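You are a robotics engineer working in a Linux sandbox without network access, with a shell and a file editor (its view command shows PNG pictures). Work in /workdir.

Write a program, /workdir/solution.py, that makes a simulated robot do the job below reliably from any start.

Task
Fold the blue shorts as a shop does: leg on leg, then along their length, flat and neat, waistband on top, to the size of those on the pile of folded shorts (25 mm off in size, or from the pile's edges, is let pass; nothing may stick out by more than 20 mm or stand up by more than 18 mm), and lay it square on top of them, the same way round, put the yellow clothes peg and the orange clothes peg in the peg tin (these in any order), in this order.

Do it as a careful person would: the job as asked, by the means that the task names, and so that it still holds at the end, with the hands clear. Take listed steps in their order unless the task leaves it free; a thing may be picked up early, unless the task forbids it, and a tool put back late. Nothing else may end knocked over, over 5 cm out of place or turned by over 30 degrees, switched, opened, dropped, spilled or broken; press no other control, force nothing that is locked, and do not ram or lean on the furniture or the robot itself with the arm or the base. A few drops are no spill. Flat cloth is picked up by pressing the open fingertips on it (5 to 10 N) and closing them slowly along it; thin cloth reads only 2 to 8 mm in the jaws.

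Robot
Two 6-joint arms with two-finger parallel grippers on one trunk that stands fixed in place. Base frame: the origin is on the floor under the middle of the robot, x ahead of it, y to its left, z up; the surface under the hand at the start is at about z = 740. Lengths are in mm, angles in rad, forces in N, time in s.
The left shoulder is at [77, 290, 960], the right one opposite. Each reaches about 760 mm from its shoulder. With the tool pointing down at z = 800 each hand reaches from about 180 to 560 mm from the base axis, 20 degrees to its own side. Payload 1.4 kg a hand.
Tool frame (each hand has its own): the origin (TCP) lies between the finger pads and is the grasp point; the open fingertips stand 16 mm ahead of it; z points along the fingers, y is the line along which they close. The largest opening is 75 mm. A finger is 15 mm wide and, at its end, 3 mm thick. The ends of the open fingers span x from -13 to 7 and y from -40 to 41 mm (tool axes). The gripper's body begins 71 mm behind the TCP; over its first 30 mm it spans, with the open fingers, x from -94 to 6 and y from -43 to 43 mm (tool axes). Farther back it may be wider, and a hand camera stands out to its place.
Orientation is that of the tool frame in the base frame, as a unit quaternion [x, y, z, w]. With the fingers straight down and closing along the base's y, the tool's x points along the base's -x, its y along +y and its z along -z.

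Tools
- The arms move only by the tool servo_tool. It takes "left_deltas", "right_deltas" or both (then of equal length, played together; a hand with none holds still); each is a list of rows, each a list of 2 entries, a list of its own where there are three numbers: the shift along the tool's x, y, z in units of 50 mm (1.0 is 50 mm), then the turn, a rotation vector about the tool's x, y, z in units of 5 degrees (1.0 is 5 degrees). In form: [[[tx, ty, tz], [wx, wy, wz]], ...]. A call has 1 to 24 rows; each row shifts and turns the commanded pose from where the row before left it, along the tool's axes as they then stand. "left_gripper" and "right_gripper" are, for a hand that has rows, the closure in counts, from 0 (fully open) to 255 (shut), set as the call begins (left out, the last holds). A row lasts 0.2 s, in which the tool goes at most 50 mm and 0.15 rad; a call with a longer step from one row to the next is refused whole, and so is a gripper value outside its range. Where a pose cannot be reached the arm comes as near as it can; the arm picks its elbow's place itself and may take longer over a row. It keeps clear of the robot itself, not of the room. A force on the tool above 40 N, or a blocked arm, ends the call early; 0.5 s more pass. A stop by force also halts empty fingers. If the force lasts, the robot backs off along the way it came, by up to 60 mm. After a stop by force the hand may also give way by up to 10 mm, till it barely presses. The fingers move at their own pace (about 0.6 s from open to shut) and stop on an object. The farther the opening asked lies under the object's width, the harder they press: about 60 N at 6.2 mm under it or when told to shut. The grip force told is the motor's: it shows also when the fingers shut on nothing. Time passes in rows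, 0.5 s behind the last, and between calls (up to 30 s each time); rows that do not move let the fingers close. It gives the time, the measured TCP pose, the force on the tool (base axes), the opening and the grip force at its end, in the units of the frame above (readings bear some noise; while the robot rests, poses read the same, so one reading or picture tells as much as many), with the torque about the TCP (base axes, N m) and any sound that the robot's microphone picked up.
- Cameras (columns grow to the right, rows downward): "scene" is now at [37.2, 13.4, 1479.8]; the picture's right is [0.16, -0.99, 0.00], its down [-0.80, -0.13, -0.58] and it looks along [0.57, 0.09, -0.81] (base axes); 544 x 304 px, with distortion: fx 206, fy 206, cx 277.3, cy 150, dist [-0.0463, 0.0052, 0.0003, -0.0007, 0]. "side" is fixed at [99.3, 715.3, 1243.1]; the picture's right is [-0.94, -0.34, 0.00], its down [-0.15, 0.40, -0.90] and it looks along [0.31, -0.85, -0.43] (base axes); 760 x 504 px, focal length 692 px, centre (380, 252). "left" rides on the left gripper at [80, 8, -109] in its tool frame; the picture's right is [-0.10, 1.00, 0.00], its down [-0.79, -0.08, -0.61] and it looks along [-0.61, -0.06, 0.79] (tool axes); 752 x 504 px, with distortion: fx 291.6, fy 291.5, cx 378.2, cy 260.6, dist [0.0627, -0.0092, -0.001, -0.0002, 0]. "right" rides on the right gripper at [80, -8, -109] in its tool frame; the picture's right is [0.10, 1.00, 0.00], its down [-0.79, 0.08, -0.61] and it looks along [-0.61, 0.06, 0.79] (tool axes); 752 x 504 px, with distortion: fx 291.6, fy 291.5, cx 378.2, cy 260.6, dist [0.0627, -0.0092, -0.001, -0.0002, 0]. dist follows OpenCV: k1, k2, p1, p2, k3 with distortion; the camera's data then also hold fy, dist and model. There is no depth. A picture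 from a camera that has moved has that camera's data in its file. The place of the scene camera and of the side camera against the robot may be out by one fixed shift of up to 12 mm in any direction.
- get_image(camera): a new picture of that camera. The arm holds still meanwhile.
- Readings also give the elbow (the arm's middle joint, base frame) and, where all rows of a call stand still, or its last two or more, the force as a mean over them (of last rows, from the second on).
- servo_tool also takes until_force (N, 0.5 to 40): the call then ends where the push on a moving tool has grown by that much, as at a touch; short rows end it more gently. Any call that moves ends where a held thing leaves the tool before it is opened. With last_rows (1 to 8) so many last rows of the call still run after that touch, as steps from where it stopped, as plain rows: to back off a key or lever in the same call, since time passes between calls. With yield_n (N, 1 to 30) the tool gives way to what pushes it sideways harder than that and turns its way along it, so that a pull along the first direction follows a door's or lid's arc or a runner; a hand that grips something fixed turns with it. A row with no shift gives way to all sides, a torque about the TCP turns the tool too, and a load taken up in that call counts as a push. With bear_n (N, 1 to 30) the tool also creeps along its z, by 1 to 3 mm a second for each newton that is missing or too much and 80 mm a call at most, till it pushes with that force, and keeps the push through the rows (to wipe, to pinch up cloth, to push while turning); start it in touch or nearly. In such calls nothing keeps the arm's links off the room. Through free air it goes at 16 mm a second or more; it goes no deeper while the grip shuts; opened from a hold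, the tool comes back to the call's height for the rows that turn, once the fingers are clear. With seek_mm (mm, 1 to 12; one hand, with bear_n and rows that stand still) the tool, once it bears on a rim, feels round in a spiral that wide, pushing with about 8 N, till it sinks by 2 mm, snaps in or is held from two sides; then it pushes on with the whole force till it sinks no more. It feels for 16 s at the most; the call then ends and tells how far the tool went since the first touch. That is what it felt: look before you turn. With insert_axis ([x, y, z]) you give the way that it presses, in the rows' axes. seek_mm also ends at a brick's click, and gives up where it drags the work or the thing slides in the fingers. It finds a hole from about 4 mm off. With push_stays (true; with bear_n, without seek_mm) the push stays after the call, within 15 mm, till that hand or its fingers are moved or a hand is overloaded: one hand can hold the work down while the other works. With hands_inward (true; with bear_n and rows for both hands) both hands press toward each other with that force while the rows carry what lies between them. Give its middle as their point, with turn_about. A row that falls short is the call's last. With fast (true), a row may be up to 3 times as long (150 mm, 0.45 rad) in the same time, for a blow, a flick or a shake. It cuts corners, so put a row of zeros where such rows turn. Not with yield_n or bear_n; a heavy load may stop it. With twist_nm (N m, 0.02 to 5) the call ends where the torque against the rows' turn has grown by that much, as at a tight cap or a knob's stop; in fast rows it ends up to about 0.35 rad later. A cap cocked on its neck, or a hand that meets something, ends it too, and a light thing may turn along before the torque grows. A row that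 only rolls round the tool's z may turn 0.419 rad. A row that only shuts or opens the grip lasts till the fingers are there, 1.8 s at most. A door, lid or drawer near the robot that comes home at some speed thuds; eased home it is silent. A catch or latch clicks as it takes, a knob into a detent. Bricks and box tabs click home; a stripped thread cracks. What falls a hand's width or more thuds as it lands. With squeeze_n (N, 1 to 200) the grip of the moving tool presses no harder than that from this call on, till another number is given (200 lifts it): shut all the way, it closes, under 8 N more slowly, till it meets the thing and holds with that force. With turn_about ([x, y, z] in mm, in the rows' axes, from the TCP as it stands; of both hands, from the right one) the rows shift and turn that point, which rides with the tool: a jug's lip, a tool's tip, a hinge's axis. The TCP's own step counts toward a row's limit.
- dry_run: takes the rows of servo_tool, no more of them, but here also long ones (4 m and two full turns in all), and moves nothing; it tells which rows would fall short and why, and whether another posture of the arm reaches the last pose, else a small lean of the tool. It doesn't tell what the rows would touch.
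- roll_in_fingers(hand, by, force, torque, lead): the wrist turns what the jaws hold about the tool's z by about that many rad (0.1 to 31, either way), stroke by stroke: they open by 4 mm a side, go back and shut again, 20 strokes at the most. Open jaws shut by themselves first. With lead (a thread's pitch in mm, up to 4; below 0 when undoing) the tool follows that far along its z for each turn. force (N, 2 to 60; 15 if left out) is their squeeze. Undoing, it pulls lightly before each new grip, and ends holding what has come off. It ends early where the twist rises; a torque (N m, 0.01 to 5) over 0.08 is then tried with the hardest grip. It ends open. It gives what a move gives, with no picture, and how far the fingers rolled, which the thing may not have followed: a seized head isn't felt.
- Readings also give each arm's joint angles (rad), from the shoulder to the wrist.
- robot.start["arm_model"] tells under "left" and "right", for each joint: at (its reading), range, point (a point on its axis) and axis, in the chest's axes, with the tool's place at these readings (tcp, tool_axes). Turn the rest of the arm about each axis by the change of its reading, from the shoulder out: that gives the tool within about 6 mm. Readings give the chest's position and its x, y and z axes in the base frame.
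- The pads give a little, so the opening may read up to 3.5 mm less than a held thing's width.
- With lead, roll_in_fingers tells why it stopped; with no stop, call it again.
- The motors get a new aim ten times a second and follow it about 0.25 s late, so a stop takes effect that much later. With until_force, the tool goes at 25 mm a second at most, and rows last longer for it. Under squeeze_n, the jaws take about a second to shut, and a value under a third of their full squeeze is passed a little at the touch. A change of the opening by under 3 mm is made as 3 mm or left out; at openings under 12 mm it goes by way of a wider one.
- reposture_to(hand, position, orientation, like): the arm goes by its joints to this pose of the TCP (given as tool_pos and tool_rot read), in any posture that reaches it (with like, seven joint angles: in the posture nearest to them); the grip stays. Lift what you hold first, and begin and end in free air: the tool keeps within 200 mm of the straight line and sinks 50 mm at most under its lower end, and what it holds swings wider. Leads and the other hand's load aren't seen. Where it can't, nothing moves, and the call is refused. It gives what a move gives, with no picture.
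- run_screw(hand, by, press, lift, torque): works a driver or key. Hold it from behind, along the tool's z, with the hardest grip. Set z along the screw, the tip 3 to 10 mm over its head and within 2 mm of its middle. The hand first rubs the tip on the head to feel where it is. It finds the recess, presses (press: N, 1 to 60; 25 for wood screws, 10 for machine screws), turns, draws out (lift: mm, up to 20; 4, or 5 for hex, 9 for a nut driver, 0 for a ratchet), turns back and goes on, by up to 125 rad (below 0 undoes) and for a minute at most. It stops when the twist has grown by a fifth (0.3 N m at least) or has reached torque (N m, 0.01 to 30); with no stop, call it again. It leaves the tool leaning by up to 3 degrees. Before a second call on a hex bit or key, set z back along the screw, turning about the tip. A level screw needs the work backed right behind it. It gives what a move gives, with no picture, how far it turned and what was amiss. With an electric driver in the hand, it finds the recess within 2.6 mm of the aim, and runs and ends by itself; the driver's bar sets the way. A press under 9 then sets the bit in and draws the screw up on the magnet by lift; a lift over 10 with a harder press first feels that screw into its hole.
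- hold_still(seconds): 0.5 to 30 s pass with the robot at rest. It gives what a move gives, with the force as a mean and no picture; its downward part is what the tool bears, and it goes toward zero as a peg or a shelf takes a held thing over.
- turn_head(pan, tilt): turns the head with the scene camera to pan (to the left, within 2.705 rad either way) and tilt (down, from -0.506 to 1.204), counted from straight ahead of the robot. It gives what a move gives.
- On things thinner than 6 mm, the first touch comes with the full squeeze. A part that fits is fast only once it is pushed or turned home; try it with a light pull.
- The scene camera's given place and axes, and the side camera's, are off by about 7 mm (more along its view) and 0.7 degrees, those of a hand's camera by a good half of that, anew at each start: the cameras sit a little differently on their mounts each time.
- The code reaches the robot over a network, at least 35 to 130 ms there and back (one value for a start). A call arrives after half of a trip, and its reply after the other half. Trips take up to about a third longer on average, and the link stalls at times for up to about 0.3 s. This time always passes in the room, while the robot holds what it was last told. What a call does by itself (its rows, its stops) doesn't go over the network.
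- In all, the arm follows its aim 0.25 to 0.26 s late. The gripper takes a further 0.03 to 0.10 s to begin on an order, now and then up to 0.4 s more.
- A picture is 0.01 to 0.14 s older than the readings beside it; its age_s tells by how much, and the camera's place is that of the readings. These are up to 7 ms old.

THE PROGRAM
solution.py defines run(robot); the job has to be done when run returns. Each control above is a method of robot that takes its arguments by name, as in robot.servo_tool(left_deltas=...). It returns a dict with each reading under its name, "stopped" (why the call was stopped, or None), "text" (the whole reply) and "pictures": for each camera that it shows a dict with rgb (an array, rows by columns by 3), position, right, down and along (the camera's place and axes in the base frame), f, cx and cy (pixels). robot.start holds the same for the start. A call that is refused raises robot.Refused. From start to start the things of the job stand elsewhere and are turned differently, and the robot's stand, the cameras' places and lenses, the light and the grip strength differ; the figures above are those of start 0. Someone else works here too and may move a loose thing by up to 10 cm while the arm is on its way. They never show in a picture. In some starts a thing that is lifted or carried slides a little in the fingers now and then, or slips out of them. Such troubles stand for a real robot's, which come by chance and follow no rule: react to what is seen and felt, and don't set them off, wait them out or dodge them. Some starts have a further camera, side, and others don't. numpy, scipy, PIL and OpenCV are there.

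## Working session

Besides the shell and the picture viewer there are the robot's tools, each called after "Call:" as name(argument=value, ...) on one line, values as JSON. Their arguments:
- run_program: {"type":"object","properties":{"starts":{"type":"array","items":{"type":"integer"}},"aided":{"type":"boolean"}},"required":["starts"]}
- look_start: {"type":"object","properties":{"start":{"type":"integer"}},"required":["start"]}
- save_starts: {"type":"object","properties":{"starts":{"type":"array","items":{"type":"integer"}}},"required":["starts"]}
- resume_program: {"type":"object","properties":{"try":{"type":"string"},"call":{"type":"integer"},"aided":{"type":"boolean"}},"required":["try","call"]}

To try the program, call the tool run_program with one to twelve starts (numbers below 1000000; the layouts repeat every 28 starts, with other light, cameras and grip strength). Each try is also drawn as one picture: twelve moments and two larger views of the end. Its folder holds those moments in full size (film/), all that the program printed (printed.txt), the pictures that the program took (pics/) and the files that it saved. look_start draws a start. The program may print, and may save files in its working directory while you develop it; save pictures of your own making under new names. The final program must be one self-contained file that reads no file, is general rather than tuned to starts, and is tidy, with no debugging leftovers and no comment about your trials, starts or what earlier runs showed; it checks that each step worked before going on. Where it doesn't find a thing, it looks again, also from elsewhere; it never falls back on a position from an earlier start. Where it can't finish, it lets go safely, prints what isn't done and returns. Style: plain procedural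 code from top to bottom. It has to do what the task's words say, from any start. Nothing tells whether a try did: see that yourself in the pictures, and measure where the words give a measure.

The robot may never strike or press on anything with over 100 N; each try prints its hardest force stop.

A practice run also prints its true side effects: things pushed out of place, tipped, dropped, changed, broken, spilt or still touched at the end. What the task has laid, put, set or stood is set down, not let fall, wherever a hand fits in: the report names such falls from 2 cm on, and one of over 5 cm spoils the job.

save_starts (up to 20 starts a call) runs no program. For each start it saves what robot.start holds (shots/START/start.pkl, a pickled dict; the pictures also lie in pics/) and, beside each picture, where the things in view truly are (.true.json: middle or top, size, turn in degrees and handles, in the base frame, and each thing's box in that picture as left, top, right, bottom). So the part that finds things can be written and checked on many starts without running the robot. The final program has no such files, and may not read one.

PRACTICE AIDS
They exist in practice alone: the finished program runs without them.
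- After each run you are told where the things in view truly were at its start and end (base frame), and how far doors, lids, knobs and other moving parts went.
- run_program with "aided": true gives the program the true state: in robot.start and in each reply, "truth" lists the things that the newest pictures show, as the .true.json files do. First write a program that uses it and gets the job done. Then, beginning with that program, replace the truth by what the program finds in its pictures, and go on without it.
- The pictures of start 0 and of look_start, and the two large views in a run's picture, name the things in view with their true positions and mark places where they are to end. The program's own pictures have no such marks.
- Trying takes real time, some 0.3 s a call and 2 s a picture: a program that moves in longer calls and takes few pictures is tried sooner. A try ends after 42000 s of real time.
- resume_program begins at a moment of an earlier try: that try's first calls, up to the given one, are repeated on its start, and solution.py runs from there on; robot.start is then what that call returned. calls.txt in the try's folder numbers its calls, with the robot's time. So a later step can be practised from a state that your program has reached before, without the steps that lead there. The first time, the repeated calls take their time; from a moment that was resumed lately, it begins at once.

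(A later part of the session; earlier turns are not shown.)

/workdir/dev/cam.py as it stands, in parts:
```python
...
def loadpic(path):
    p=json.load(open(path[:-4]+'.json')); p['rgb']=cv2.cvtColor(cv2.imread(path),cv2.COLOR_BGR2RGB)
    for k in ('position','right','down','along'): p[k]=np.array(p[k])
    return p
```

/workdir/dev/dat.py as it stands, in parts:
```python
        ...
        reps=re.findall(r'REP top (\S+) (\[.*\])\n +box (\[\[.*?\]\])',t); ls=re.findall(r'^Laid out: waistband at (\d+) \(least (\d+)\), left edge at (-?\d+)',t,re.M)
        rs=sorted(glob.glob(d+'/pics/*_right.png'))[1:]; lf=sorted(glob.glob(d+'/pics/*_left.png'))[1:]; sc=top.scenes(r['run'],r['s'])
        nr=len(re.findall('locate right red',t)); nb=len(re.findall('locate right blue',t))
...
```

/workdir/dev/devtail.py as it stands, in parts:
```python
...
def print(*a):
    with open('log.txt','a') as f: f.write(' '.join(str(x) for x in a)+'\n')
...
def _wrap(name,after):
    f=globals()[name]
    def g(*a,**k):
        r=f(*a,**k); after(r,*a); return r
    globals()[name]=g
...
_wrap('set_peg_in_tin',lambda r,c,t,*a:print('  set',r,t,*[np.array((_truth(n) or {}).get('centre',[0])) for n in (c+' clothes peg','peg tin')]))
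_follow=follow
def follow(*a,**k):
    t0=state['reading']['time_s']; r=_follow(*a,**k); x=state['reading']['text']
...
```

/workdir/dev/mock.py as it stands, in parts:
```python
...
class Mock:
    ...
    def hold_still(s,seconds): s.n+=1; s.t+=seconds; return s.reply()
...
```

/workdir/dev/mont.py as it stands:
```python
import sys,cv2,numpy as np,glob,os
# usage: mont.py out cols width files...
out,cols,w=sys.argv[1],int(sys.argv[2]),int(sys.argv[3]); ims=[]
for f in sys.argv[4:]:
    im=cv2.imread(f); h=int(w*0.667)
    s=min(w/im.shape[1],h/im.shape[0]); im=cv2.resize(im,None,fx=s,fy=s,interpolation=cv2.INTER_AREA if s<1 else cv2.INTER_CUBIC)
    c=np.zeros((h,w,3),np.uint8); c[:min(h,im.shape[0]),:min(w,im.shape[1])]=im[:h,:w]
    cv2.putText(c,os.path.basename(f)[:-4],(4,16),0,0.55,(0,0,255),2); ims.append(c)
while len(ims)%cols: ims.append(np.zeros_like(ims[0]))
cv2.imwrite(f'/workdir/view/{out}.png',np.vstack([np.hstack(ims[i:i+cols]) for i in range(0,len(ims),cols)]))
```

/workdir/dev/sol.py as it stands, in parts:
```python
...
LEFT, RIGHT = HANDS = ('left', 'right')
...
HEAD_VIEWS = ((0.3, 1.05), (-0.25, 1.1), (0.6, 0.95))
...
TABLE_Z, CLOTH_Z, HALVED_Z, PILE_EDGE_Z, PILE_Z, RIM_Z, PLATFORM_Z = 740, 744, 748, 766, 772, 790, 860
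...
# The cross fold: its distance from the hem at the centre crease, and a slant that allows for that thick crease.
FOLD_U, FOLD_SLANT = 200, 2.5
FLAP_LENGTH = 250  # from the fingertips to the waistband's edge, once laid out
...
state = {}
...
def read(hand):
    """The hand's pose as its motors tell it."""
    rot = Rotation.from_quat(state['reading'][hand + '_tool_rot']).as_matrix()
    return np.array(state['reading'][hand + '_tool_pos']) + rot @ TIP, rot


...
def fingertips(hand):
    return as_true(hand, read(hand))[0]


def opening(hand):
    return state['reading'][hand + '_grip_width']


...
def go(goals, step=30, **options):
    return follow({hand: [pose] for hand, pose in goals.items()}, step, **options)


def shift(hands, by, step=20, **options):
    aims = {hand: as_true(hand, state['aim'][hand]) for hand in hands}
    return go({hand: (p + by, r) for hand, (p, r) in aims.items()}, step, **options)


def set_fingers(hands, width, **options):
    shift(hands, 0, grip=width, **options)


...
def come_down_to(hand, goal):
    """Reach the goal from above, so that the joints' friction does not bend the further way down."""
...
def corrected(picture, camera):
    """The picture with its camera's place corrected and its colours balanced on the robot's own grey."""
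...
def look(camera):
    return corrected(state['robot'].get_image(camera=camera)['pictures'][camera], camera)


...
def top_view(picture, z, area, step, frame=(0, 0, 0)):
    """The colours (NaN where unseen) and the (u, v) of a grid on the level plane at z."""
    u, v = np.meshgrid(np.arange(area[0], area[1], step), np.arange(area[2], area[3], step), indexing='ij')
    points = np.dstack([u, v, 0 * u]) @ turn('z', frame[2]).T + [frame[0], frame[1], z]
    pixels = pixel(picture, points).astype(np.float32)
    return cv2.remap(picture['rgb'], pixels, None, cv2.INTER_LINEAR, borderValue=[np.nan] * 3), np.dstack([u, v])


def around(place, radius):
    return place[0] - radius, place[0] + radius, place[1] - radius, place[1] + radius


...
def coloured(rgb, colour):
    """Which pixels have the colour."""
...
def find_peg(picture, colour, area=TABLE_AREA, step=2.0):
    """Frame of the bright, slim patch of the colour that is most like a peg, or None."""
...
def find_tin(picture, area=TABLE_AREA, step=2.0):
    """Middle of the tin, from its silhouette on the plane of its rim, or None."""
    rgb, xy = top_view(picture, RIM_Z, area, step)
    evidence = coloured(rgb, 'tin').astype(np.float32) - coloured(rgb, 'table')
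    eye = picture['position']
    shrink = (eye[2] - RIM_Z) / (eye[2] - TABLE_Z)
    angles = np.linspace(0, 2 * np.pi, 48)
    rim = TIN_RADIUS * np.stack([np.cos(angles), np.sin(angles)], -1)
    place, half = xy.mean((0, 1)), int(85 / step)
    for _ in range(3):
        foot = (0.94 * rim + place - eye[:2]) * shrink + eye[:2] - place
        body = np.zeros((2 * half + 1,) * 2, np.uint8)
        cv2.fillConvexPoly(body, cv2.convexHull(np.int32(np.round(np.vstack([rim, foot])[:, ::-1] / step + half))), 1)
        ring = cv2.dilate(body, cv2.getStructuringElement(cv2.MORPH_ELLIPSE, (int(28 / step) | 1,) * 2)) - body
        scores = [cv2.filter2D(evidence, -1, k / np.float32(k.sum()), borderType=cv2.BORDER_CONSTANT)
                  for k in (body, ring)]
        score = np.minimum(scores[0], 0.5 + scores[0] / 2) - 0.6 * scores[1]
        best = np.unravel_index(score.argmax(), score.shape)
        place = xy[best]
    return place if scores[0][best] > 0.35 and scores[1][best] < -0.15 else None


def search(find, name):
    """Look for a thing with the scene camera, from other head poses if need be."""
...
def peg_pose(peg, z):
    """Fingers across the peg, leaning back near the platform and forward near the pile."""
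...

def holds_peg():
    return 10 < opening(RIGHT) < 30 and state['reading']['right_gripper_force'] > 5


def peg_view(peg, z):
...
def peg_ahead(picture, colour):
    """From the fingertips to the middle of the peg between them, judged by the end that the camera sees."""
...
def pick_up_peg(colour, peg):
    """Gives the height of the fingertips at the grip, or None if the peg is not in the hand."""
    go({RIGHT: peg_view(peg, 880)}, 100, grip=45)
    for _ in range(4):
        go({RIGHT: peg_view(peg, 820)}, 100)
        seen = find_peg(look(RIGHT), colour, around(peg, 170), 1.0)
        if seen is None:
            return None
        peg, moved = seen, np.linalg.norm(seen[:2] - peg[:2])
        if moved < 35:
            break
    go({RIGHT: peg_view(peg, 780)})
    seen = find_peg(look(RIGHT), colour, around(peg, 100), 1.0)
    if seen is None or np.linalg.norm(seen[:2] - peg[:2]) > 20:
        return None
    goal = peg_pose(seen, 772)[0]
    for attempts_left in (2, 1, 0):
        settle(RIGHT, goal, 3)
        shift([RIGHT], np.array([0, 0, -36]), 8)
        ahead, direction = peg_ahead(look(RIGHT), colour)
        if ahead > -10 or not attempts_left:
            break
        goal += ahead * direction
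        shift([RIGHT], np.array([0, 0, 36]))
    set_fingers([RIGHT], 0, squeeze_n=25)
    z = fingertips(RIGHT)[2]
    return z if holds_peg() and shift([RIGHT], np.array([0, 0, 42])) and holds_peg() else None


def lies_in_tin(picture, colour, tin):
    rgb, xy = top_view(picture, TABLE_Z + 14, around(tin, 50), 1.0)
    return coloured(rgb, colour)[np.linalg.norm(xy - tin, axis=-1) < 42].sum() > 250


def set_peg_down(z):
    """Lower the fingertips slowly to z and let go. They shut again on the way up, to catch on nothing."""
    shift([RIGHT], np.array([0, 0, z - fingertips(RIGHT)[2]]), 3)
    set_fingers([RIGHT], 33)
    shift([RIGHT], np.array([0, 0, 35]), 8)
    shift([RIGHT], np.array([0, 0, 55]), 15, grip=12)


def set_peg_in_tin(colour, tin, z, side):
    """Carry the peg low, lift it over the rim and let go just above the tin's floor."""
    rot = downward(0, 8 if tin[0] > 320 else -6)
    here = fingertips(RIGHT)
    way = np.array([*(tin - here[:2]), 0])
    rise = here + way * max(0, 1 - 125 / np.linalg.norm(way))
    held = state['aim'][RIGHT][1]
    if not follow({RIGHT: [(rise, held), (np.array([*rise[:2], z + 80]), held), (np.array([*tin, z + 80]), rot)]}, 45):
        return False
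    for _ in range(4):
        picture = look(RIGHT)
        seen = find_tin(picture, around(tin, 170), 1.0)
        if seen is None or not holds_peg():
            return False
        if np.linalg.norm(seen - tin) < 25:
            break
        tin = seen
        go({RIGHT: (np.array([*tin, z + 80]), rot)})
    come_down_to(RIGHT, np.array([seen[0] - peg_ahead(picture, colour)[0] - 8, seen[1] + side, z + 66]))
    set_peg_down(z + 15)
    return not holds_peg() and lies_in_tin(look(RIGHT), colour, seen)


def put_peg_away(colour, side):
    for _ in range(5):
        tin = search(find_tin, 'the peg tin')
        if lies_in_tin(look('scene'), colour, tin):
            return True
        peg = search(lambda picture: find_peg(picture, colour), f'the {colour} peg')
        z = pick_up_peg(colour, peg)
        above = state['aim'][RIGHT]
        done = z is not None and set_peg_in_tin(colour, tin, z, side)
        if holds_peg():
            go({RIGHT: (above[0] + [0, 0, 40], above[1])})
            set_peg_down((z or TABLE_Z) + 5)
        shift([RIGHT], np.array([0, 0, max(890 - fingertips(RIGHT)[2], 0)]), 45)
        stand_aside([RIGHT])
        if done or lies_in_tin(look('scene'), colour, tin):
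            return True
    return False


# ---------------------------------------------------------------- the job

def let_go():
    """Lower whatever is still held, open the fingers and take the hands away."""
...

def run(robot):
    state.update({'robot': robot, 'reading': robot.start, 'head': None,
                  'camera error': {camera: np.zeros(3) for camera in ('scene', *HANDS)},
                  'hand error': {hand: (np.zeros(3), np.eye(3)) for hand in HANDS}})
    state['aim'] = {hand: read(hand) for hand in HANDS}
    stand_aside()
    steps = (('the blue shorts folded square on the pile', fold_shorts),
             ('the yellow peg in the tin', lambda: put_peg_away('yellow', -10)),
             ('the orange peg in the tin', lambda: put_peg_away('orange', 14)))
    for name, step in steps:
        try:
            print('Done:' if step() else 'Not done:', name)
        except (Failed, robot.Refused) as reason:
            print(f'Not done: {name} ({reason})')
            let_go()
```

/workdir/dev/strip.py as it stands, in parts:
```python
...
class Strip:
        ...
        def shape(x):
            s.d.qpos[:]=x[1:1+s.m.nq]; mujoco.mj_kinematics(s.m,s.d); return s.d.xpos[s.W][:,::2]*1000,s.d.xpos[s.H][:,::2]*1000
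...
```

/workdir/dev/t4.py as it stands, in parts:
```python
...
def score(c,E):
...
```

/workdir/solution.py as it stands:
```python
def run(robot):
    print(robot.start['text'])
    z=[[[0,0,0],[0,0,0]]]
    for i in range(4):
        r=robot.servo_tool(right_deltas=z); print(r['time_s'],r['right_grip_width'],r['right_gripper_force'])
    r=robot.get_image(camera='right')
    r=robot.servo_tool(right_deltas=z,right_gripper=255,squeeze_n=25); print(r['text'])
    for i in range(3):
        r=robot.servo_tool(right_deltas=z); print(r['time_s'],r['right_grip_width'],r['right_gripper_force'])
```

View /workdir/view/a.png

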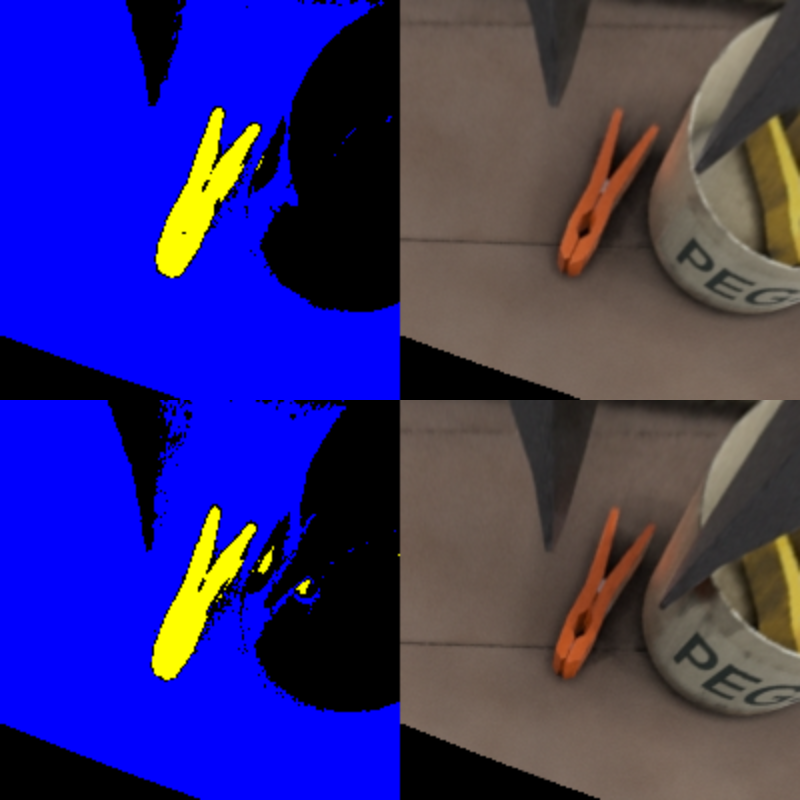

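```bash
cd /workdir/dev; python - <<'P'
s=open('sol.py').read()
def rep(a,b):
    global s
    assert s.count(a)==1,(a,s.count(a)); s=s.replace(a,b)
rep('''def holds_peg():
    return 10 < opening(RIGHT) < 30 and state['reading']['right_gripper_force'] > 5
''','''def holds_peg():
    """Only a peg keeps the fingers at this opening."""
    return 10 < opening(RIGHT) < 30
''')
rep('''    seen = find_peg(look(RIGHT), colour, around(peg, 100), 1.0)
    if seen is None or np.linalg.norm(seen[:2] - peg[:2]) > 20:
        return None
    goal = peg_pose(seen, 772)[0]
''','''    seen = find_peg(look(RIGHT), colour, around(peg, 100), 1.0)
    if seen is not None and np.linalg.norm(seen[:2] - peg[:2]) > 20:
        return None
    goal = peg_pose(peg if seen is None else seen, 772)[0]
''')
rep('''    z = fingertips(RIGHT)[2]
    return z if holds_peg() and shift([RIGHT], np.array([0, 0, 42])) and holds_peg() else None
''','''    z = fingertips(RIGHT)[2]
    tip, rot = state['aim'][RIGHT]
    return z if holds_peg() and go({RIGHT: (np.array([*tip[:2], z + 42]), rot)}, 20) and holds_peg() else None
''')
rep("shift([RIGHT], np.array([0, 0, 55]), 15, grip=12)","shift([RIGHT], np.array([0, 0, 55]), 15, grip=7)")
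rep('''    here = fingertips(RIGHT)
    way = np.array([*(tin - here[:2]), 0])
    rise = here + way * max(0, 1 - 125 / np.linalg.norm(way))
    held = state['aim'][RIGHT][1]
''','''    here, held = state['aim'][RIGHT]
    way = np.array([*(tin - here[:2]), 0])
    rise = here + way * max(0, 1 - 125 / np.linalg.norm(way))
''')
rep('''# ---------------------------------------------------------------- the job
''','''def pegs_in_order():
    """The peg nearer to the tin goes first, so that neither is carried over the other."""
    picture = look('scene')
    tin, yellow, orange = find_tin(picture), find_peg(picture, 'yellow'), find_peg(picture, 'orange')
    if any(thing is None for thing in (tin, yellow, orange)):
        return 'yellow', 'orange'
    nearer = np.linalg.norm(yellow[:2] - tin) < np.linalg.norm(orange[:2] - tin)
    return ('yellow', 'orange') if nearer else ('orange', 'yellow')


# ---------------------------------------------------------------- the job
''')
rep('''def run(robot):
''','''def carry_out(name, step, *arguments):
    try:
        print('Done:' if step(*arguments) else 'Not done:', name)
    except (Failed, state['robot'].Refused) as reason:
        print(f'Not done: {name} ({reason})')
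        let_go()


def run(robot):
''')
i=s.index("    steps = (('the blue")
s=s[:i]+'''    carry_out('the blue shorts folded square on the pile', fold_shorts)
    for colour, side in zip(pegs_in_order(), (-12, 14)):
        carry_out(f'the {colour} peg in the tin', put_peg_away, colour, side)
'''
open('sol.py','w').write(s)
P
cat > hp.py <<'P'
"""hp.py run start what [python]: write a resume solution; what = pegs | pile | both"""
import sys,re
run,s,what=sys.argv[1:4]; t=open(f'/workdir/runs/{run}_start{s}/log.txt').read(); A=lambda x:list(map(float,x.split()))
err=A(re.search(r'scene err \[(.*?)\]',t).group(1)); mount=A(re.findall(r'mount \[(.*?)\]',t)[-1])
h=f'''

{sys.argv[4] if len(sys.argv)>4 else ""}
def _run(robot):
    state.update({{'robot': robot, 'reading': robot.hold_still(seconds=0.5), 'head': HEAD_VIEWS[0],
                  'camera error': dict(scene=np.array({err}),left=np.array({mount}),right=np.zeros(3)),
                  'hand error': {{hand: (np.zeros(3), np.eye(3)) for hand in HANDS}}}})
    state['aim'] = {{hand: read(hand) for hand in HANDS}}
    if {what!r} != 'pegs': carry_out('shorts', fold_onto_pile)
    if {what!r} != 'pile':
        for colour, side in zip(pegs_in_order(), (-12, 14)): carry_out(colour, put_peg_away, colour, side)
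'''
open('/workdir/solution.py','w').write(open('sol.py').read()+open('devtail.py').read()+h)
P
python hp.py 046 627 pegs; grep -n "get_image" ../runs/046_start632/calls.txt | sed -n 14,26p | tr '\n' ';'; sed -n 76,90p ../runs/046_start632/calls.txt | tr '\n' ';'
```

```text
58:58 63.4 s get_image;65:65 76.5 s get_image;71:71 85.0 s get_image;79:79 94.9 s get_image;80:80 95.0 s get_image;81:81 95.3 s get_image;82:82 95.4 s get_image;85:85 98.0 s get_image;87:87 99.4 s get_image;90:90 102.2 s get_image;96:96 107.9 s get_image;100:100 113.4 s get_image;107:107 126.0 s get_image;76 90.6 s servo_tool;77 91.8 s servo_tool;78 94.8 s servo_tool;79 94.9 s get_image;80 95.0 s get_image;81 95.3 s get_image;82 95.4 s get_image;83 97.2 s servo_tool;84 98.0 s servo_tool;85 98.0 s get_image;86 99.3 s servo_tool;87 99.4 s get_image;88 100.5 s servo_tool;89 102.1 s servo_tool;90 102.2 s get_image;
```

Call:
resume_program(try="046_start627", call=105, aided=true)

```text
start 627: the program ran to its end; ended at 161 s after 30 calls; force stops 0; side effects: none; picture: runs/048_start627/film.png
truly, at the start (base frame, mm): blue shorts middle [553.0, 160.0, 743.0], its own corners (two of the hem, then the upper outer ends) [[315.0, -157.0, 746.0], [315.0, 477.0, 746.0], [795.0, 358.0, 747.0], [794.0, -35.0, 750.0]], the middle of its top edge [795.0, 160.0, 743.0], 100% lying open; yellow clothes peg middle [382.0, -192.0, 748.0], turned -15.0 degrees; peg tin top [405.0, -388.0, 744.0], turned -102.0 degrees; orange clothes peg middle [402.0, -269.0, 748.0], turned 25.0 degrees; peg tin middle [405.0, -388.0, 765.0], turned -102.0 degrees; folded red shorts middle [659.0, -338.0, 764.0], turned -93.0 degrees; folded beige shorts middle [653.0, -332.0, 748.0],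 turned -95.0 degrees; red stopper middle [443.0, -545.0, 785.0], turned -90.0 degrees; green stopper middle [495.0, -545.0, 785.0], turned -90.0 degrees; mustard lid middle [556.0, -545.0, 774.0], turned -90.0 degrees
truly, at the end (base frame, mm): blue shorts middle [643.0, -322.0, 781.0], its own corners (two of the hem, then the upper outer ends) [[722.0, -497.0, 784.0], [717.0, -489.0, 768.0], [776.0, -394.0, 789.0], [795.0, -375.0, 777.0]], the middle of its top edge [794.0, -207.0, 795.0], 31% lying open; yellow clothes peg middle [407.0, -411.0, 752.0], turned 10.0 degrees; peg tin top [407.0, -402.0, 744.0], turned -103.0 degrees; orange clothes peg middle [402.0, -389.0, 753.0], turned 6.0 degrees; red stopper middle [443.0, -545.0, 785.0], turned -90.0 degrees; peg tin middle [407.0, -402.0, 765.0], turned -103.0 degrees; green stopper middle [495.0, -545.0, 785.0], turned -90.0 degrees; mustard pot middle [435.0, -655.0, 762.0], turned -90.0 degrees; blue liner middle [435.0, -735.0, 767.0], turned -90.0 degrees; mustard lid middle [556.0, -545.0, 774.0], turned -90.0 degrees; cruet post middle [615.0, -545.0, 806.0], turned -90.0 degrees
```

```bash
cd /workdir/dev; cat ../runs/048_start627/log.txt; python hp.py 046 632 pegs "
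_f2=follow
def follow(*a,**k):
    r=_f2(*a,**k); _st('   mv',[RIGHT]); return r"
```

```text
Done: yellow
  peg ahead -3 w 45.0
pick orange [ 405.3 -321.5  -25.7] 741.9560862681004 t=144 | r [ 381 -315  783] d=[ 3 -1 -1] Fz=-3 w=17.0
  peg ahead -1 w 17.0
  set True [ 408. -404.] [ 402. -389.  753.] [ 407. -402.  765.]
Done: orange
end t=161
```

Call:
resume_program(try="046_start632", call=79, aided=true)

```text
start 632: the program ran to its end; ended at 147 s after 42 calls; force stops 0; side effects: none; picture: runs/049_start632/film.png
truly, at the start (base frame, mm): blue shorts middle [553.0, 210.0, 743.0], its own corners (two of the hem, then the upper outer ends) [[315.0, -107.0, 746.0], [315.0, 527.0, 746.0], [795.0, 408.0, 747.0], [794.0, 15.0, 750.0]], the middle of its top edge [795.0, 210.0, 743.0], 100% lying open; yellow clothes peg middle [346.0, -133.0, 748.0], turned -8.0 degrees; peg tin top [423.0, -335.0, 744.0], turned -122.0 degrees; orange clothes peg middle [451.0, -217.0, 748.0], turned 26.0 degrees; peg tin middle [423.0, -335.0, 765.0], turned -122.0 degrees; red stopper middle [443.0, -495.0, 785.0], turned -90.0 degrees; green stopper middle [495.0, -495.0, 785.0], turned -90.0 degrees; folded red shorts middle [669.0, -263.0, 764.0], turned -93.0 degrees
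truly, at the end (base frame, mm): blue shorts middle [653.0, -236.0, 781.0], its own corners (two of the hem, then the upper outer ends) [[723.0, -407.0, 774.0], [697.0, -409.0, 773.0], [801.0, -295.0, 790.0], [805.0, -313.0, 780.0]], the middle of its top edge [813.0, -120.0, 783.0], 31% lying open; yellow clothes peg middle [346.0, -133.0, 748.0], turned -8.0 degrees; peg tin top [420.0, -341.0, 744.0], turned -122.0 degrees; orange clothes peg middle [419.0, -354.0, 753.0], turned -11.0 degrees; red stopper middle [443.0, -495.0, 785.0], turned -90.0 degrees; mustard pot middle [435.0, -605.0, 762.0], turned -90.0 degrees; green stopper middle [495.0, -495.0, 785.0], turned -90.0 degrees; peg tin middle [420.0, -341.0, 765.0], turned -122.0 degrees; blue liner middle [435.0, -685.0, 767.0], turned -90.0 degrees; mustard lid middle [556.0, -495.0, 774.0], turned -90.0 degrees; cruet post middle [615.0, -495.0, 806.0], turned -90.0 degrees
```

```bash
cd /workdir; cat runs/049_start632/log.txt | cut -c1-200
```

```text
   mv t=99 | r [ 440 -227  889] d=[-2 -4  9] Fz=-3 w=45.2
   mv t=100 | r [ 437 -229  836] d=[-5 -6 16] Fz=0 w=45.2
   mv t=101 | r [ 452 -224  794] d=[ 2 -8 14] Fz=2 w=45.2
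   mv t=102 | r [ 449 -215  771] d=[ 5 -8 14] Fz=2 w=45.2
   mv t=103 | r [ 445 -215  768] d=[ 5 -9 10] Fz=2 w=45.2
   mv t=104 | r [ 445 -215  768] d=[ 4 -9  6] Fz=1 w=45.2
   mv t=106 | r [ 446 -214  744] d=[ 5 -7 18] Fz=5 w=45.2
  peg ahead -8 w 45.2
   mv t=108 | r [ 447 -212  744] d=[ 5 -6 18] Fz=8 w=17.8
   mv t=109 | r [ 434 -215  777] d=[ -7  -9 -10] Fz=-4 w=17.8
pick orange [ 455.7 -216.4   25.6] 744.3441532592801 t=109 | r [ 434 -215  777] d=[ -7  -9 -10] Fz=-4 w=17.8
   mv t=110 | r [ 418 -341  820] d=[ 4 -5 -4] Fz=-2 w=17.8
  peg ahead -4 w 17.8
   mv t=112 | r [ 404 -349  826] d=[ 1 -4 11] Fz=2 w=17.8
   mv t=114 | r [ 408 -351  811] d=[ 2 -4 12] Fz=2 w=17.8
   mv t=118 | r [ 434 -359  782] d=[ 28 -13  35] Fz=13 w=17.8
   mv t=119 | r [ 409 -356  756] d=[ 3 -9  9] Fz=1 w=32.8
   mv t=121 | r [ 395 -354  773] d=[-11  -7 -10] Fz=-4 w=32.8
   mv t=122 | r [ 400 -353  827] d=[ -6  -7 -10] Fz=-3 w=7.9
  set True [ 414. -336.] [ 419. -354.  753.] [ 420. -341.  765.]
   mv t=123 | r [ 409 -355  897] d=[ 3 -8 -4] Fz=-1 w=7.9
   mv t=125 | r [ 215 -522 1002] d=[-5 -2  2] Fz=-2 w=7.9
Done: orange
   mv t=126 | r [ 215 -522 1002] d=[-5 -2  2] Fz=-2 w=7.9
   mv t=128 | r [ 215 -522 1002] d=[-5 -2  2] Fz=-3 w=7.9
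   mv t=131 | r [ 215 -522 1003] d=[-5 -2  3] Fz=-3 w=7.9
   mv t=134 | r [ 216 -522 1003] d=[-4 -2  3] Fz=-3 w=7.9
Not done: yellow (cannot find the peg tin)
   mv t=143 | r [ 216 -529  817] d=[-4 -9 12] Fz=4 w=7.9
   mv t=144 | r [ 217 -530  817] d=[ -3 -10  12] Fz=3 w=34.9
   mv t=145 | r [ 214 -525  893] d=[-6 -5 -2] Fz=-3 w=34.9
   mv t=147 | r [ 214 -527  997] d=[-6 -7 -3] Fz=-2 w=34.9
end t=147
```

```bash
cd /workdir/dev; ls ../runs/049_start632/pics/*.png | xargs -n1 basename | tr '\n' ' '; f=$(ls ../runs/049_start632/pics/*right.png | tail -3;  ls ../runs/049_start632/pics/*scene.png | tail -4 | head -3); python mont.py a 3 520 $f
```

```text
095_scene.png 097_scene.png 098_scene.png 099_scene.png 100_scene.png 103_right.png 105_right.png 111_right.png 116_right.png 124_right.png 128_scene.png 130_scene.png 133_scene.png 136_scene.png 
```

View /workdir/view/a.png

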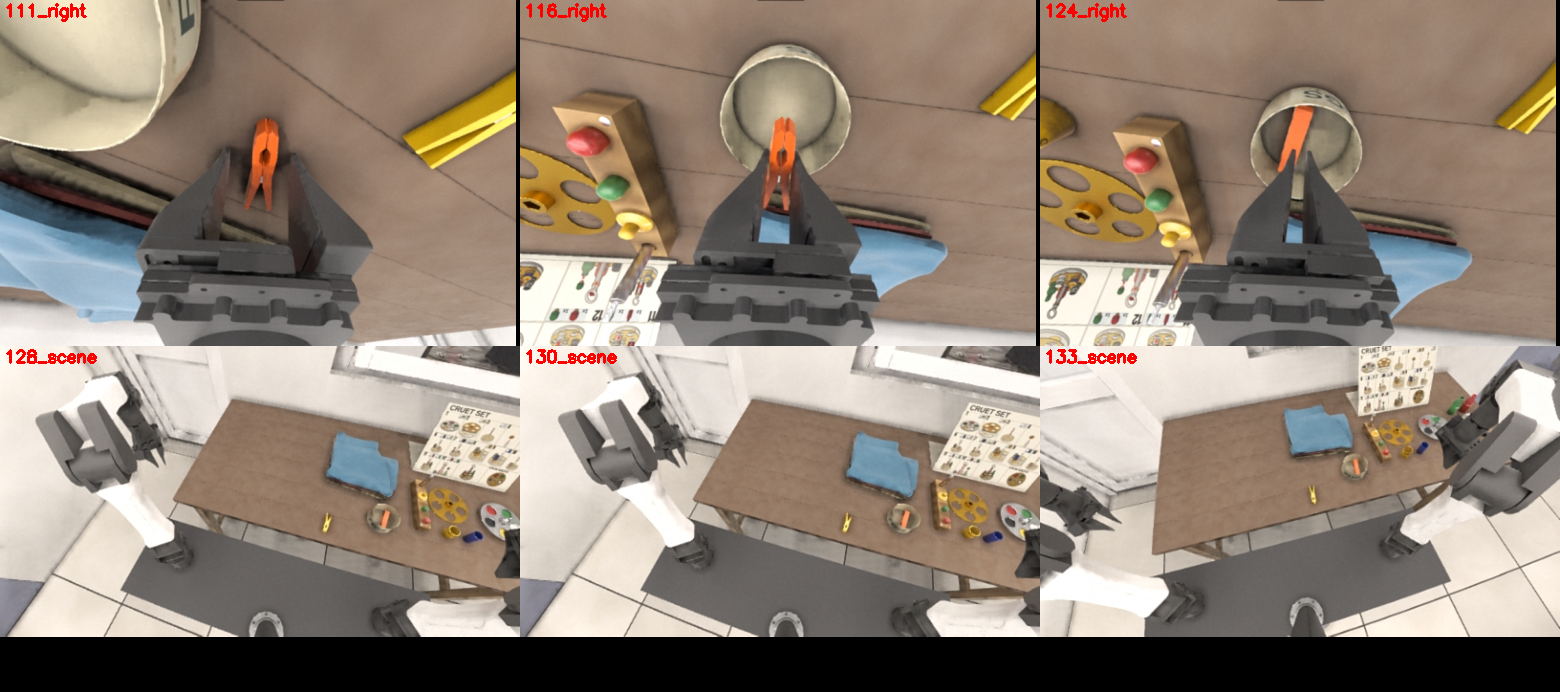

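```bash
cd /workdir/dev; ls ../runs/046_start629/film; cat > tin2.py <<'P'
import sys,re,glob,numpy as np,cv2,cam,sol as S
def pics():
    for d in sorted(glob.glob('/workdir/runs/034_*')+glob.glob('/workdir/runs/046_*')+glob.glob('/workdir/runs/028_*')):
        try: t=open(d+'/log.txt').read(); err=np.array(re.search(r'scene err \[(.*?)\]',t).group(1).split(),float); tin=np.array(re.findall(r'set \w+ .*\[(.*?)\]',t)[-1].split(),float)[:2]
        except Exception: continue
        if len(tin)<2: continue
        S.state['camera error']={'scene':err}
        f=sorted(glob.glob(d+'/pics/*_scene.png'))[-1]; p=cam.loadpic(f)
        g=sorted(glob.glob(d+'/film/*.png')); g=[x for x in g if cv2.imread(x).shape==p['rgb'].shape]
        yield d[-12:]+'y',S.corrected(p,'scene'),tin
        if g: yield d[-12:]+'b',S.corrected(dict(p,rgb=cv2.imread(g[-1])[...,::-1]),'scene'),tin
    S.state['camera error']={'scene':np.zeros(3)}
    yield '049o',S.corrected(cam.loadpic('/workdir/runs/049_start632/pics/128_scene.png'),'scene'),np.array([420,-341.])
if __name__=='__main__':
    ims=[]
    for n,p,tin in pics():
        r=S.find_tin(p); print(n,None if r is None else (r-tin).round(),end='; ')
        if r is None or n=='049o':
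            rgb,xy=S.top_view(p,790,S.around(tin,90),1.0); im=np.nan_to_num(rgb).clip(0,255).astype(np.uint8)[...,::-1]
            ims.append(np.vstack([im,np.dstack([S.coloured(rgb,'table'),S.coloured(rgb,'tin'),S.coloured(rgb,'orange')|S.coloured(rgb,'yellow')])*255])[::-1,::-1])
    cv2.imwrite('/workdir/view/a.png',np.hstack(ims[-8:]))
P
python tin2.py
```

```text
00_0s.png
01_4s.png
02_26s.png
03_48s.png
04_62s.png
05_81s.png
06_92s.png
07_110s.png
08_110s.png
09_131s.png
10_147s.png
11_168s.png
028_start532y [1. 5.]; 028_start533y [-4. 13.]; 028_start535y [-9. -9.]; 028_start538y [ 2. -3.]; 028_start540y [-3. -3.]; 028_start541y [ 2. -4.]; 028_start543y [-1. -6.]; 028_start549y [-4.  3.]; 028_start553y [ 1. -6.]; 028_start554y [-1. -4.]; 028_start556y [6. 1.]; 028_start558y [-3. -6.]; 034_start561y [-11.  -4.]; 034_start566y [-7.  2.]; 034_start569y [12.  0.]; 034_start570y [-1. -1.]; 034_start571y [ 3. -9.]; 034_start572y [-2. -4.]; 034_start576y [-3. -4.]; 034_start581y [ 1. -7.]; 034_start586y [-8.  0.]; 034_start598y [ 6. -2.]; 034_start599y [ 1. -7.]; 034_start614y [ 1. -6.]; 046_start616y [-4.  3.]; 046_start618y [1. 4.]; 046_start620y [-1.  0.]; 046_start624y [-3. -5.]; 046_start625y [ 6. -1.]; 046_start626y [3. 3.]; 046_start627y [  3. -16.]; 046_start629y [-10. -15.]; 046_start632y [ 0. -4.]; 046_start635y [-5. -4.]; 046_start637y [2. 0.]; 046_start642y [-7.  5.]; 049o None; 
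```

View /workdir/view/a.png

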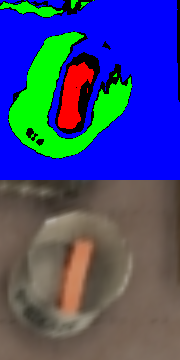

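```bash
cd /workdir/dev; python - <<'P'
import cv2; print(cv2.imread('/workdir/runs/046_start629/film/11_168s.png').shape, cv2.imread('/workdir/runs/046_start629/pics/000_scene.png').shape)
s=open('sol.py').read()
a='''    evidence = coloured(rgb, 'tin').astype(np.float32) - coloured(rgb, 'table')
'''
b='''    glow = cv2.dilate(coloured(rgb, 'orange'), np.ones((int(36 / step) | 1,) * 2))  # tints the tin like the table
    evidence = coloured(rgb, 'tin').astype(np.float32) - coloured(rgb, 'table') * (1 - glow)
'''
assert a in s; s=s.replace(a,b); open('sol.py','w').write(s)
P
cat > tin3.py <<'P'
import sys,re,glob,numpy as np,cv2,cam,types
src=open('sol.py').read().replace("    return place if scores[0][best]","    state['sc']=(round(float(scores[0][best]),2),round(float(scores[1][best]),2),place)\n    return place if scores[0][best]")
S=types.ModuleType('S'); exec(src,S.__dict__)
R={'y':[],'b':[],'h':[]}
for d in sorted(glob.glob('/workdir/runs/034_*')+glob.glob('/workdir/runs/046_*')+glob.glob('/workdir/runs/028_*')+glob.glob('/workdir/runs/049_*')):
    try: t=open(d+'/log.txt').read(); tin=np.array(re.findall(r'set \w+ .*\[(.*?)\]',t)[-1].split(),float)[:2]
    except Exception: continue
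    if len(tin)<2: continue
    S.state['camera error']={'scene':np.zeros(3),'right':np.zeros(3)}
    p=cam.loadpic(sorted(glob.glob(d+'/pics/*_scene.png'))[-1 if '049' not in d else -4]); g=cv2.imread(sorted(glob.glob(d+'/film/*.png'))[-1])[...,::-1]
    g=cv2.resize(g,p['rgb'].shape[1::-1],interpolation=cv2.INTER_AREA)
    for k,q,c,a in (('y',p,'scene',()),('b',dict(p,rgb=g),'scene',()),('h',cam.loadpic(sorted(glob.glob(d+'/pics/*_right.png'))[-1]),'right',(S.around(tin,170),1.0))):
        S.find_tin(S.corrected(q,c),*a); x=S.state['sc']; R[k].append((x[0],x[1],int(np.linalg.norm(x[2]-tin)),d[-3:]))
for k in R: print(k,sorted(R[k])[:8],'far',[r for r in R[k] if r[2]>25],'ring',max(r[1] for r in R[k]))
P
python tin3.py
```

```text
(400, 640, 3) (304, 544, 3)
y [(0.43, -0.96, 11, '632'), (0.47, -0.73, 8, '624'), (0.47, -0.45, 15, '642'), (0.49, -0.71, 7, '540'), (0.54, -0.89, 10, '535'), (0.58, -0.83, 16, '614'), (0.59, -0.94, 10, '637'), (0.6, -0.98, 6, '620')] far [(0.63, -0.8, 32, '533')] ring -0.45
b [(0.17, -0.67, 37, '624'), (0.25, -0.92, 19, '561'), (0.27, -0.99, 17, '566'), (0.27, -0.74, 31, '540'), (0.31, -0.98, 19, '556'), (0.31, -0.94, 20, '569'), (0.32, -0.79, 28, '554'), (0.33, -0.92, 28, '625')] far [(0.47, -0.75, 35, '532'), (0.42, -0.98, 27, '533'), (0.27, -0.74, 31, '540'), (0.53, -0.77, 27, '543'), (0.42, -0.9, 26, '549'), (0.32, -0.79, 28, '554'), (0.52, -0.79, 26, '558'), (0.64, -0.81, 26, '616'), (0.38, -1.0, 35, '618'), (0.36, -0.93, 27, '620'), (0.17, -0.67, 37, '624'), (0.33, -0.92, 28, '625'), (0.45, -0.93, 32, '637'), (0.47, -0.47, 51, '642'), (0.39, -0.97, 209, '632')] ring -0.47
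h [(0.34, -0.65, 1, '538'), (0.36, -0.59, 7, '572'), (0.36, -0.55, 8, '624'), (0.37, -0.57, 3, '540'), (0.38, -0.56, 1, '561'), (0.39, -0.57, 4, '620'), (0.42, -0.78, 2, '556'), (0.42, -0.53, 5, '535')] far [] ring -0.1
```

```bash
cd /workdir/dev; python - <<'P'
s=open('sol.py').read()
a=s[s.index("    glow = cv2.dilate"):s.index("    eye = picture['position']\n    shrink")]
b='''    tin, reach = coloured(rgb, 'tin'), np.ones((int(44 / step) | 1,) * 2)
    # A peg inside hides part of the tin and tints what is near it.
    tin |= cv2.morphologyEx(tin, cv2.MORPH_CLOSE, reach) & cv2.dilate(sum(coloured(rgb, c) for c in PEGS), reach)
    evidence = np.where(tin, 1, -coloured(rgb, 'table').astype(np.float32))
'''
b=b.replace("cv2.dilate(sum(coloured(rgb, c) for c in PEGS), reach)","cv2.dilate(pegs, reach)").replace("    tin, reach = coloured(rgb, 'tin'), np.ones((int(44 / step) | 1,) * 2)\n","    tin, pegs = coloured(rgb, 'tin'), coloured(rgb, 'yellow') | coloured(rgb, 'orange')\n    reach = np.ones((int(44 / step) | 1,) * 2)\n")
s=s.replace(a,b); open('sol.py','w').write(s)
P
python tin3.py; cat > tin4.py <<'P'
import glob,numpy as np,cam,types
src=open('sol.py').read().replace("    return place if scores[0][best]","    state['sc']=(round(float(scores[0][best]),2),round(float(scores[1][best]),2),place); m=np.linalg.norm(xy-place,axis=-1)>90; state['gap']=round(float(score.max()-score[m].max()),2)\n    return place if scores[0][best]")
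S=types.ModuleType('S'); exec(src,S.__dict__); import re
R=[]
for d in sorted(glob.glob('/workdir/runs/034_*')+glob.glob('/workdir/runs/046_*')+glob.glob('/workdir/runs/028_*')+glob.glob('/workdir/runs/049_*')):
    try: t=open(d+'/log.txt').read(); tin=np.array(re.findall(r'set \w+ .*\[(.*?)\]',t)[-1].split(),float)[:2]
    except Exception: continue
    S.state['camera error']={'scene':np.zeros(3)}
    for k in ((-1,-5) if '049' not in d else (-4,)):
        S.find_tin(S.corrected(cam.loadpic(sorted(glob.glob(d+'/pics/*_scene.png'))[k]),'scene')); R.append((S.state['gap'],S.state['sc'][0],int(np.linalg.norm(S.state['sc'][2]-tin)),d[-3:],k))
print(sorted(R)[:10],max(r[2] for r in R))
P
python tin4.py
```

```text
y [(0.7, -0.96, 11, '632'), (0.73, -0.29, 29, '642'), (0.74, -0.69, 8, '624'), (0.77, -0.7, 5, '540'), (0.82, -0.81, 11, '627'), (0.84, -0.94, 15, '561'), (0.85, -0.76, 10, '535'), (0.85, -0.6, 16, '614')] far [(0.88, -0.93, 32, '533'), (0.73, -0.29, 29, '642')] ring -0.29
b [(0.32, -0.81, 16, '572'), (0.33, -0.96, 19, '561'), (0.34, -1.0, 18, '569'), (0.35, -0.65, 37, '624'), (0.4, -1.0, 15, '566'), (0.4, -1.0, 24, '625'), (0.43, -0.72, 28, '554'), (0.44, -0.8, 10, '614')] far [(0.62, -0.7, 35, '532'), (0.76, -1.0, 26, '533'), (0.66, -0.8, 27, '543'), (0.43, -0.72, 28, '554'), (0.88, -0.72, 26, '558'), (0.81, -0.82, 28, '616'), (0.51, -0.97, 36, '618'), (0.35, -0.65, 37, '624'), (0.55, -0.93, 32, '637'), (0.7, -0.38, 53, '642'), (0.7, -0.97, 209, '632')] ring -0.38
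h [(0.69, -0.1, 4, '642'), (0.73, -0.49, 5, '627'), (0.86, -0.63, 6, '616'), (0.9, -0.74, 3, '556'), (0.9, -0.67, 7, '632'), (0.9, -0.51, 4, '572'), (0.91, -0.75, 3, '618'), (0.92, -0.68, 4, '570')] far [] ring -0.1
[(0.47, 0.7, 4, '540', -5), (0.47, 0.71, 8, '624', -5), (0.5, 0.74, 8, '624', -1), (0.51, 0.77, 5, '540', -1), (0.52, 0.84, 14, '614', -5), (0.54, 0.85, 16, '614', -1), (0.55, 0.88, 3, '616', -5), (0.57, 0.91, 20, '558', -1), (0.57, 0.92, 20, '558', -5), (0.6, 0.94, 13, '635', -1)] 32
```

```bash
cd /workdir/dev; python - <<'P'
s=open('sol.py').read()
def rep(a,b):
    global s
    assert s.count(a)==1,(a,s.count(a)); s=s.replace(a,b)
rep('''def set_peg_down(z):
    """Lower the fingertips slowly to z and let go. They shut again on the way up, to catch on nothing."""
    shift([RIGHT], np.array([0, 0, z - fingertips(RIGHT)[2]]), 3)
    set_fingers([RIGHT], 33)
''','''def lower_peg(z):
    """Lower the fingertips slowly to z. Gives by how much they miss the way straight down."""
    start = fingertips(RIGHT)
    shift([RIGHT], np.array([0, 0, z - start[2]]), 3)
    return fingertips(RIGHT) - [*start[:2], z]


def release_peg():
    """The fingers shut again on the way up, to catch on nothing."""
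    set_fingers([RIGHT], 33)
''')
rep('''    come_down_to(RIGHT, np.array([seen[0] - peg_ahead(picture, colour)[0] - 8, seen[1] + side, z + 66]))
    set_peg_down(z + 15)
    return not holds_peg() and lies_in_tin(look(RIGHT), colour, seen)
''','''    goal = np.array([seen[0] - peg_ahead(picture, colour)[0] - 6, seen[1] + side, z + 66])
    for attempts_left in (2, 1, 0):
        come_down_to(RIGHT, goal)
        over = state['aim'][RIGHT]
        miss = lower_peg(z + 15)
        if miss[2] < 14 or not attempts_left:
            break
        # The peg's end has caught on the rim, which pushes the hand toward the tin's middle.
        go({RIGHT: over}, 15)
        goal[:2] += np.clip(miss[0], -8, 8), (seen[1] - goal[1]) / 2
    release_peg()
    return not holds_peg() and lies_in_tin(look(RIGHT), colour, seen)
''')
rep('''            set_peg_down((z or TABLE_Z) + 5)
''','''            lower_peg((z or TABLE_Z) + 5)
            release_peg()
''')
rep("(-12, 14)","(-10, 13)")
rep("FOLD_U, FOLD_SLANT = 200, 2.5","FOLD_U, FOLD_SLANT = 200, 1")
open('sol.py','w').write(s)
s=open('devtail.py').read()
s=s.replace("_follow=follow\n","_wrap('lower_peg',lambda r,z:print('  lower miss',r,'Fz',state['reading']['right_wrist_force'][2]))\n_follow=follow\n")
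open('devtail.py','w').write(s)
P
sed -i 's/(-12, 14)/(-10, 13)/' hp.py; python hp.py 046 632 pegs
```

```text
(no output)
```

Call:
resume_program(try="046_start632", call=79, aided=true)

```text
start 632: the program ran to its end; ended at 194 s after 71 calls; force stops 1, the hardest at 40 N; side effects: none; picture: runs/050_start632/film.png
truly, at the start (base frame, mm): blue shorts middle [553.0, 210.0, 743.0], its own corners (two of the hem, then the upper outer ends) [[315.0, -107.0, 746.0], [315.0, 527.0, 746.0], [795.0, 408.0, 747.0], [794.0, 15.0, 750.0]], the middle of its top edge [795.0, 210.0, 743.0], 100% lying open; yellow clothes peg middle [346.0, -133.0, 748.0], turned -8.0 degrees; peg tin top [423.0, -335.0, 744.0], turned -122.0 degrees; orange clothes peg middle [451.0, -217.0, 748.0], turned 26.0 degrees; peg tin middle [423.0, -335.0, 765.0], turned -122.0 degrees; red stopper middle [443.0, -495.0, 785.0], turned -90.0 degrees; green stopper middle [495.0, -495.0, 785.0], turned -90.0 degrees; folded red shorts middle [669.0, -263.0, 764.0], turned -93.0 degrees
truly, at the end (base frame, mm): blue shorts middle [653.0, -236.0, 781.0], its own corners (two of the hem, then the upper outer ends) [[723.0, -407.0, 774.0], [697.0, -409.0, 773.0], [801.0, -295.0, 790.0], [805.0, -313.0, 780.0]], the middle of its top edge [813.0, -120.0, 783.0], 31% lying open; yellow clothes peg middle [434.0, -319.0, 756.0], turned 30.0 degrees; peg tin top [445.0, -335.0, 744.0], turned -108.0 degrees; orange clothes peg middle [457.0, -347.0, 752.0], turned 44.0 degrees; red stopper middle [443.0, -495.0, 785.0], turned -90.0 degrees; mustard pot middle [435.0, -605.0, 762.0], turned -90.0 degrees; green stopper middle [495.0, -495.0, 785.0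], turned -90.0 degrees; blue liner middle [435.0, -685.0, 767.0], turned -90.0 degrees; peg tin middle [445.0, -335.0, 765.0], turned -108.0 degrees; mustard lid middle [556.0, -495.0, 774.0], turned -90.0 degrees; cruet post middle [615.0, -495.0, 806.0], turned -90.0 degrees
```

```bash
cd /workdir; cat runs/050_start632/log.txt | cut -c1-200
```

```text
  peg ahead -9 w 45.2
pick orange [ 456.1 -217.1   25.5] 744.1498702604083 t=109 | r [ 435 -216  776] d=[ -7  -9 -10] Fz=-4 w=18.2
  peg ahead -5 w 18.2
  lower miss [29.2 -5.6 24. ] Fz 14.2
  lower miss [23.1 -1.5 22.7] Fz 13.1
Move cut short: stopped in row 18 (right hand): the force on the tool passed its limit at 40 N (the readings are from after the stop); the commanded pose is now the measured one
  lower miss [22.6 -2.4 25.6] Fz 3.2
  set True [ 414. -336.] [ 425. -353.  752.] [ 425. -337.  765.]
Done: orange
  peg ahead -8 w 45.2
pick yellow [ 347.6 -135.    -4.8] 747.0316231240579 t=156 | r [ 329 -114  776] d=[ -6  -2 -13] Fz=-3 w=18.4
  peg ahead -7 w 18.4
  lower miss [25.3  5.2 20.7] Fz 12.1
  lower miss [ 9.1  1.2 19. ] Fz 13.7
  lower miss [10.7  0.1 23. ] Fz 10.0
  set True [ 432. -338.] [ 434. -319.  756.] [ 445. -335.  765.]
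Done: yellow
end t=194
```

```bash
cd /workdir/dev; sed -n 18,34p ../runs/050_start632/calls.txt | tr '\n' ';'; head -3 ../runs/050_start632/calls.txt; python hp.py 046 632 pegs "
def _tr(tag):
    p=look(RIGHT); print('   ',tag,fingertips(RIGHT).round(),'dir',read(RIGHT)[1][:,2].round(2)*100,'Fz',state['reading']['right_wrist_force'],[(t['name'][:6],t.get('centre'),t.get('yaw')) for t in state['truth'] if t['name'] in ('orange clothes peg','peg tin') and 'centre' in t])
def lower_peg(z):
    _tr('start'); z0=fingertips(RIGHT)[2]
    for k in range(4):
        shift([RIGHT],np.array([0,0,(z-z0)/4]),3); _tr('step')
    raise SystemExit
_r0=run
def run(robot):
    try: _r0(robot)
    except SystemExit: pass
"
```

```text
18 16.7 s servo_tool;19 20.2 s servo_tool;20 21.5 s servo_tool;21 26.9 s servo_tool;22 27.8 s servo_tool;23 28.8 s servo_tool;24 29.6 s servo_tool;25 30.8 s servo_tool;26 31.8 s servo_tool;27 33.1 s servo_tool;28 34.7 s servo_tool;29 35.7 s servo_tool;30 36.5 s servo_tool;31 37.8 s servo_tool;32 39.1 s servo_tool;33 40.0 s servo_tool;34 41.5 s servo_tool;1 1.8 s servo_tool
2 2.9 s turn_head
3 3.0 s get_image
```

Call:
resume_program(try="046_start632", call=79, aided=true)

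```text
start 632: the program ran to its end; ended at 121 s after 30 calls; force stops 0; side effects: orange peg is still touched; picture: runs/051_start632/film.png
truly, at the start (base frame, mm): blue shorts middle [553.0, 210.0, 743.0], its own corners (two of the hem, then the upper outer ends) [[315.0, -107.0, 746.0], [315.0, 527.0, 746.0], [795.0, 408.0, 747.0], [794.0, 15.0, 750.0]], the middle of its top edge [795.0, 210.0, 743.0], 100% lying open; yellow clothes peg middle [346.0, -133.0, 748.0], turned -8.0 degrees; peg tin top [423.0, -335.0, 744.0], turned -122.0 degrees; orange clothes peg middle [451.0, -217.0, 748.0], turned 26.0 degrees; peg tin middle [423.0, -335.0, 765.0], turned -122.0 degrees; red stopper middle [443.0, -495.0, 785.0], turned -90.0 degrees; green stopper middle [495.0, -495.0, 785.0], turned -90.0 degrees; folded red shorts middle [669.0, -263.0, 764.0], turned -93.0 degrees
truly, at the end (base frame, mm): blue shorts middle [653.0, -236.0, 781.0], its own corners (two of the hem, then the upper outer ends) [[723.0, -407.0, 774.0], [697.0, -409.0, 773.0], [801.0, -295.0, 790.0], [805.0, -313.0, 780.0]], the middle of its top edge [813.0, -120.0, 783.0], 31% lying open; yellow clothes peg middle [346.0, -133.0, 748.0], turned -8.0 degrees; peg tin top [417.0, -340.0, 772.0], turned -120.0 degrees; orange clothes peg middle [441.0, -352.0, 788.0], turned 0.0 degrees; peg tin middle [428.0, -345.0, 789.0], turned -120.0 degrees; red stopper middle [443.0, -495.0, 785.0], turned -90.0 degrees; green stopper middle [495.0, -495.0, 785.0], turned -90.0 degrees; mustard lid middle [556.0, -495.0, 774.0], turned -90.0 degrees; cruet post middle [615.0, -495.0, 806.0], turned -90.0 degrees; folded red shorts middle [669.0, -262.0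, 764.0], turned -93.0 degrees; folded beige shorts middle [664.0, -257.0, 748.0], turned -95.0 degrees; mustard pot middle [435.0, -605.0, 762.0], turned -90.0 degrees; gallery plate middle [575.0, -632.0, 748.0], turned -90.0 degrees; blue liner middle [435.0, -685.0, 767.0], turned -90.0 degrees
```

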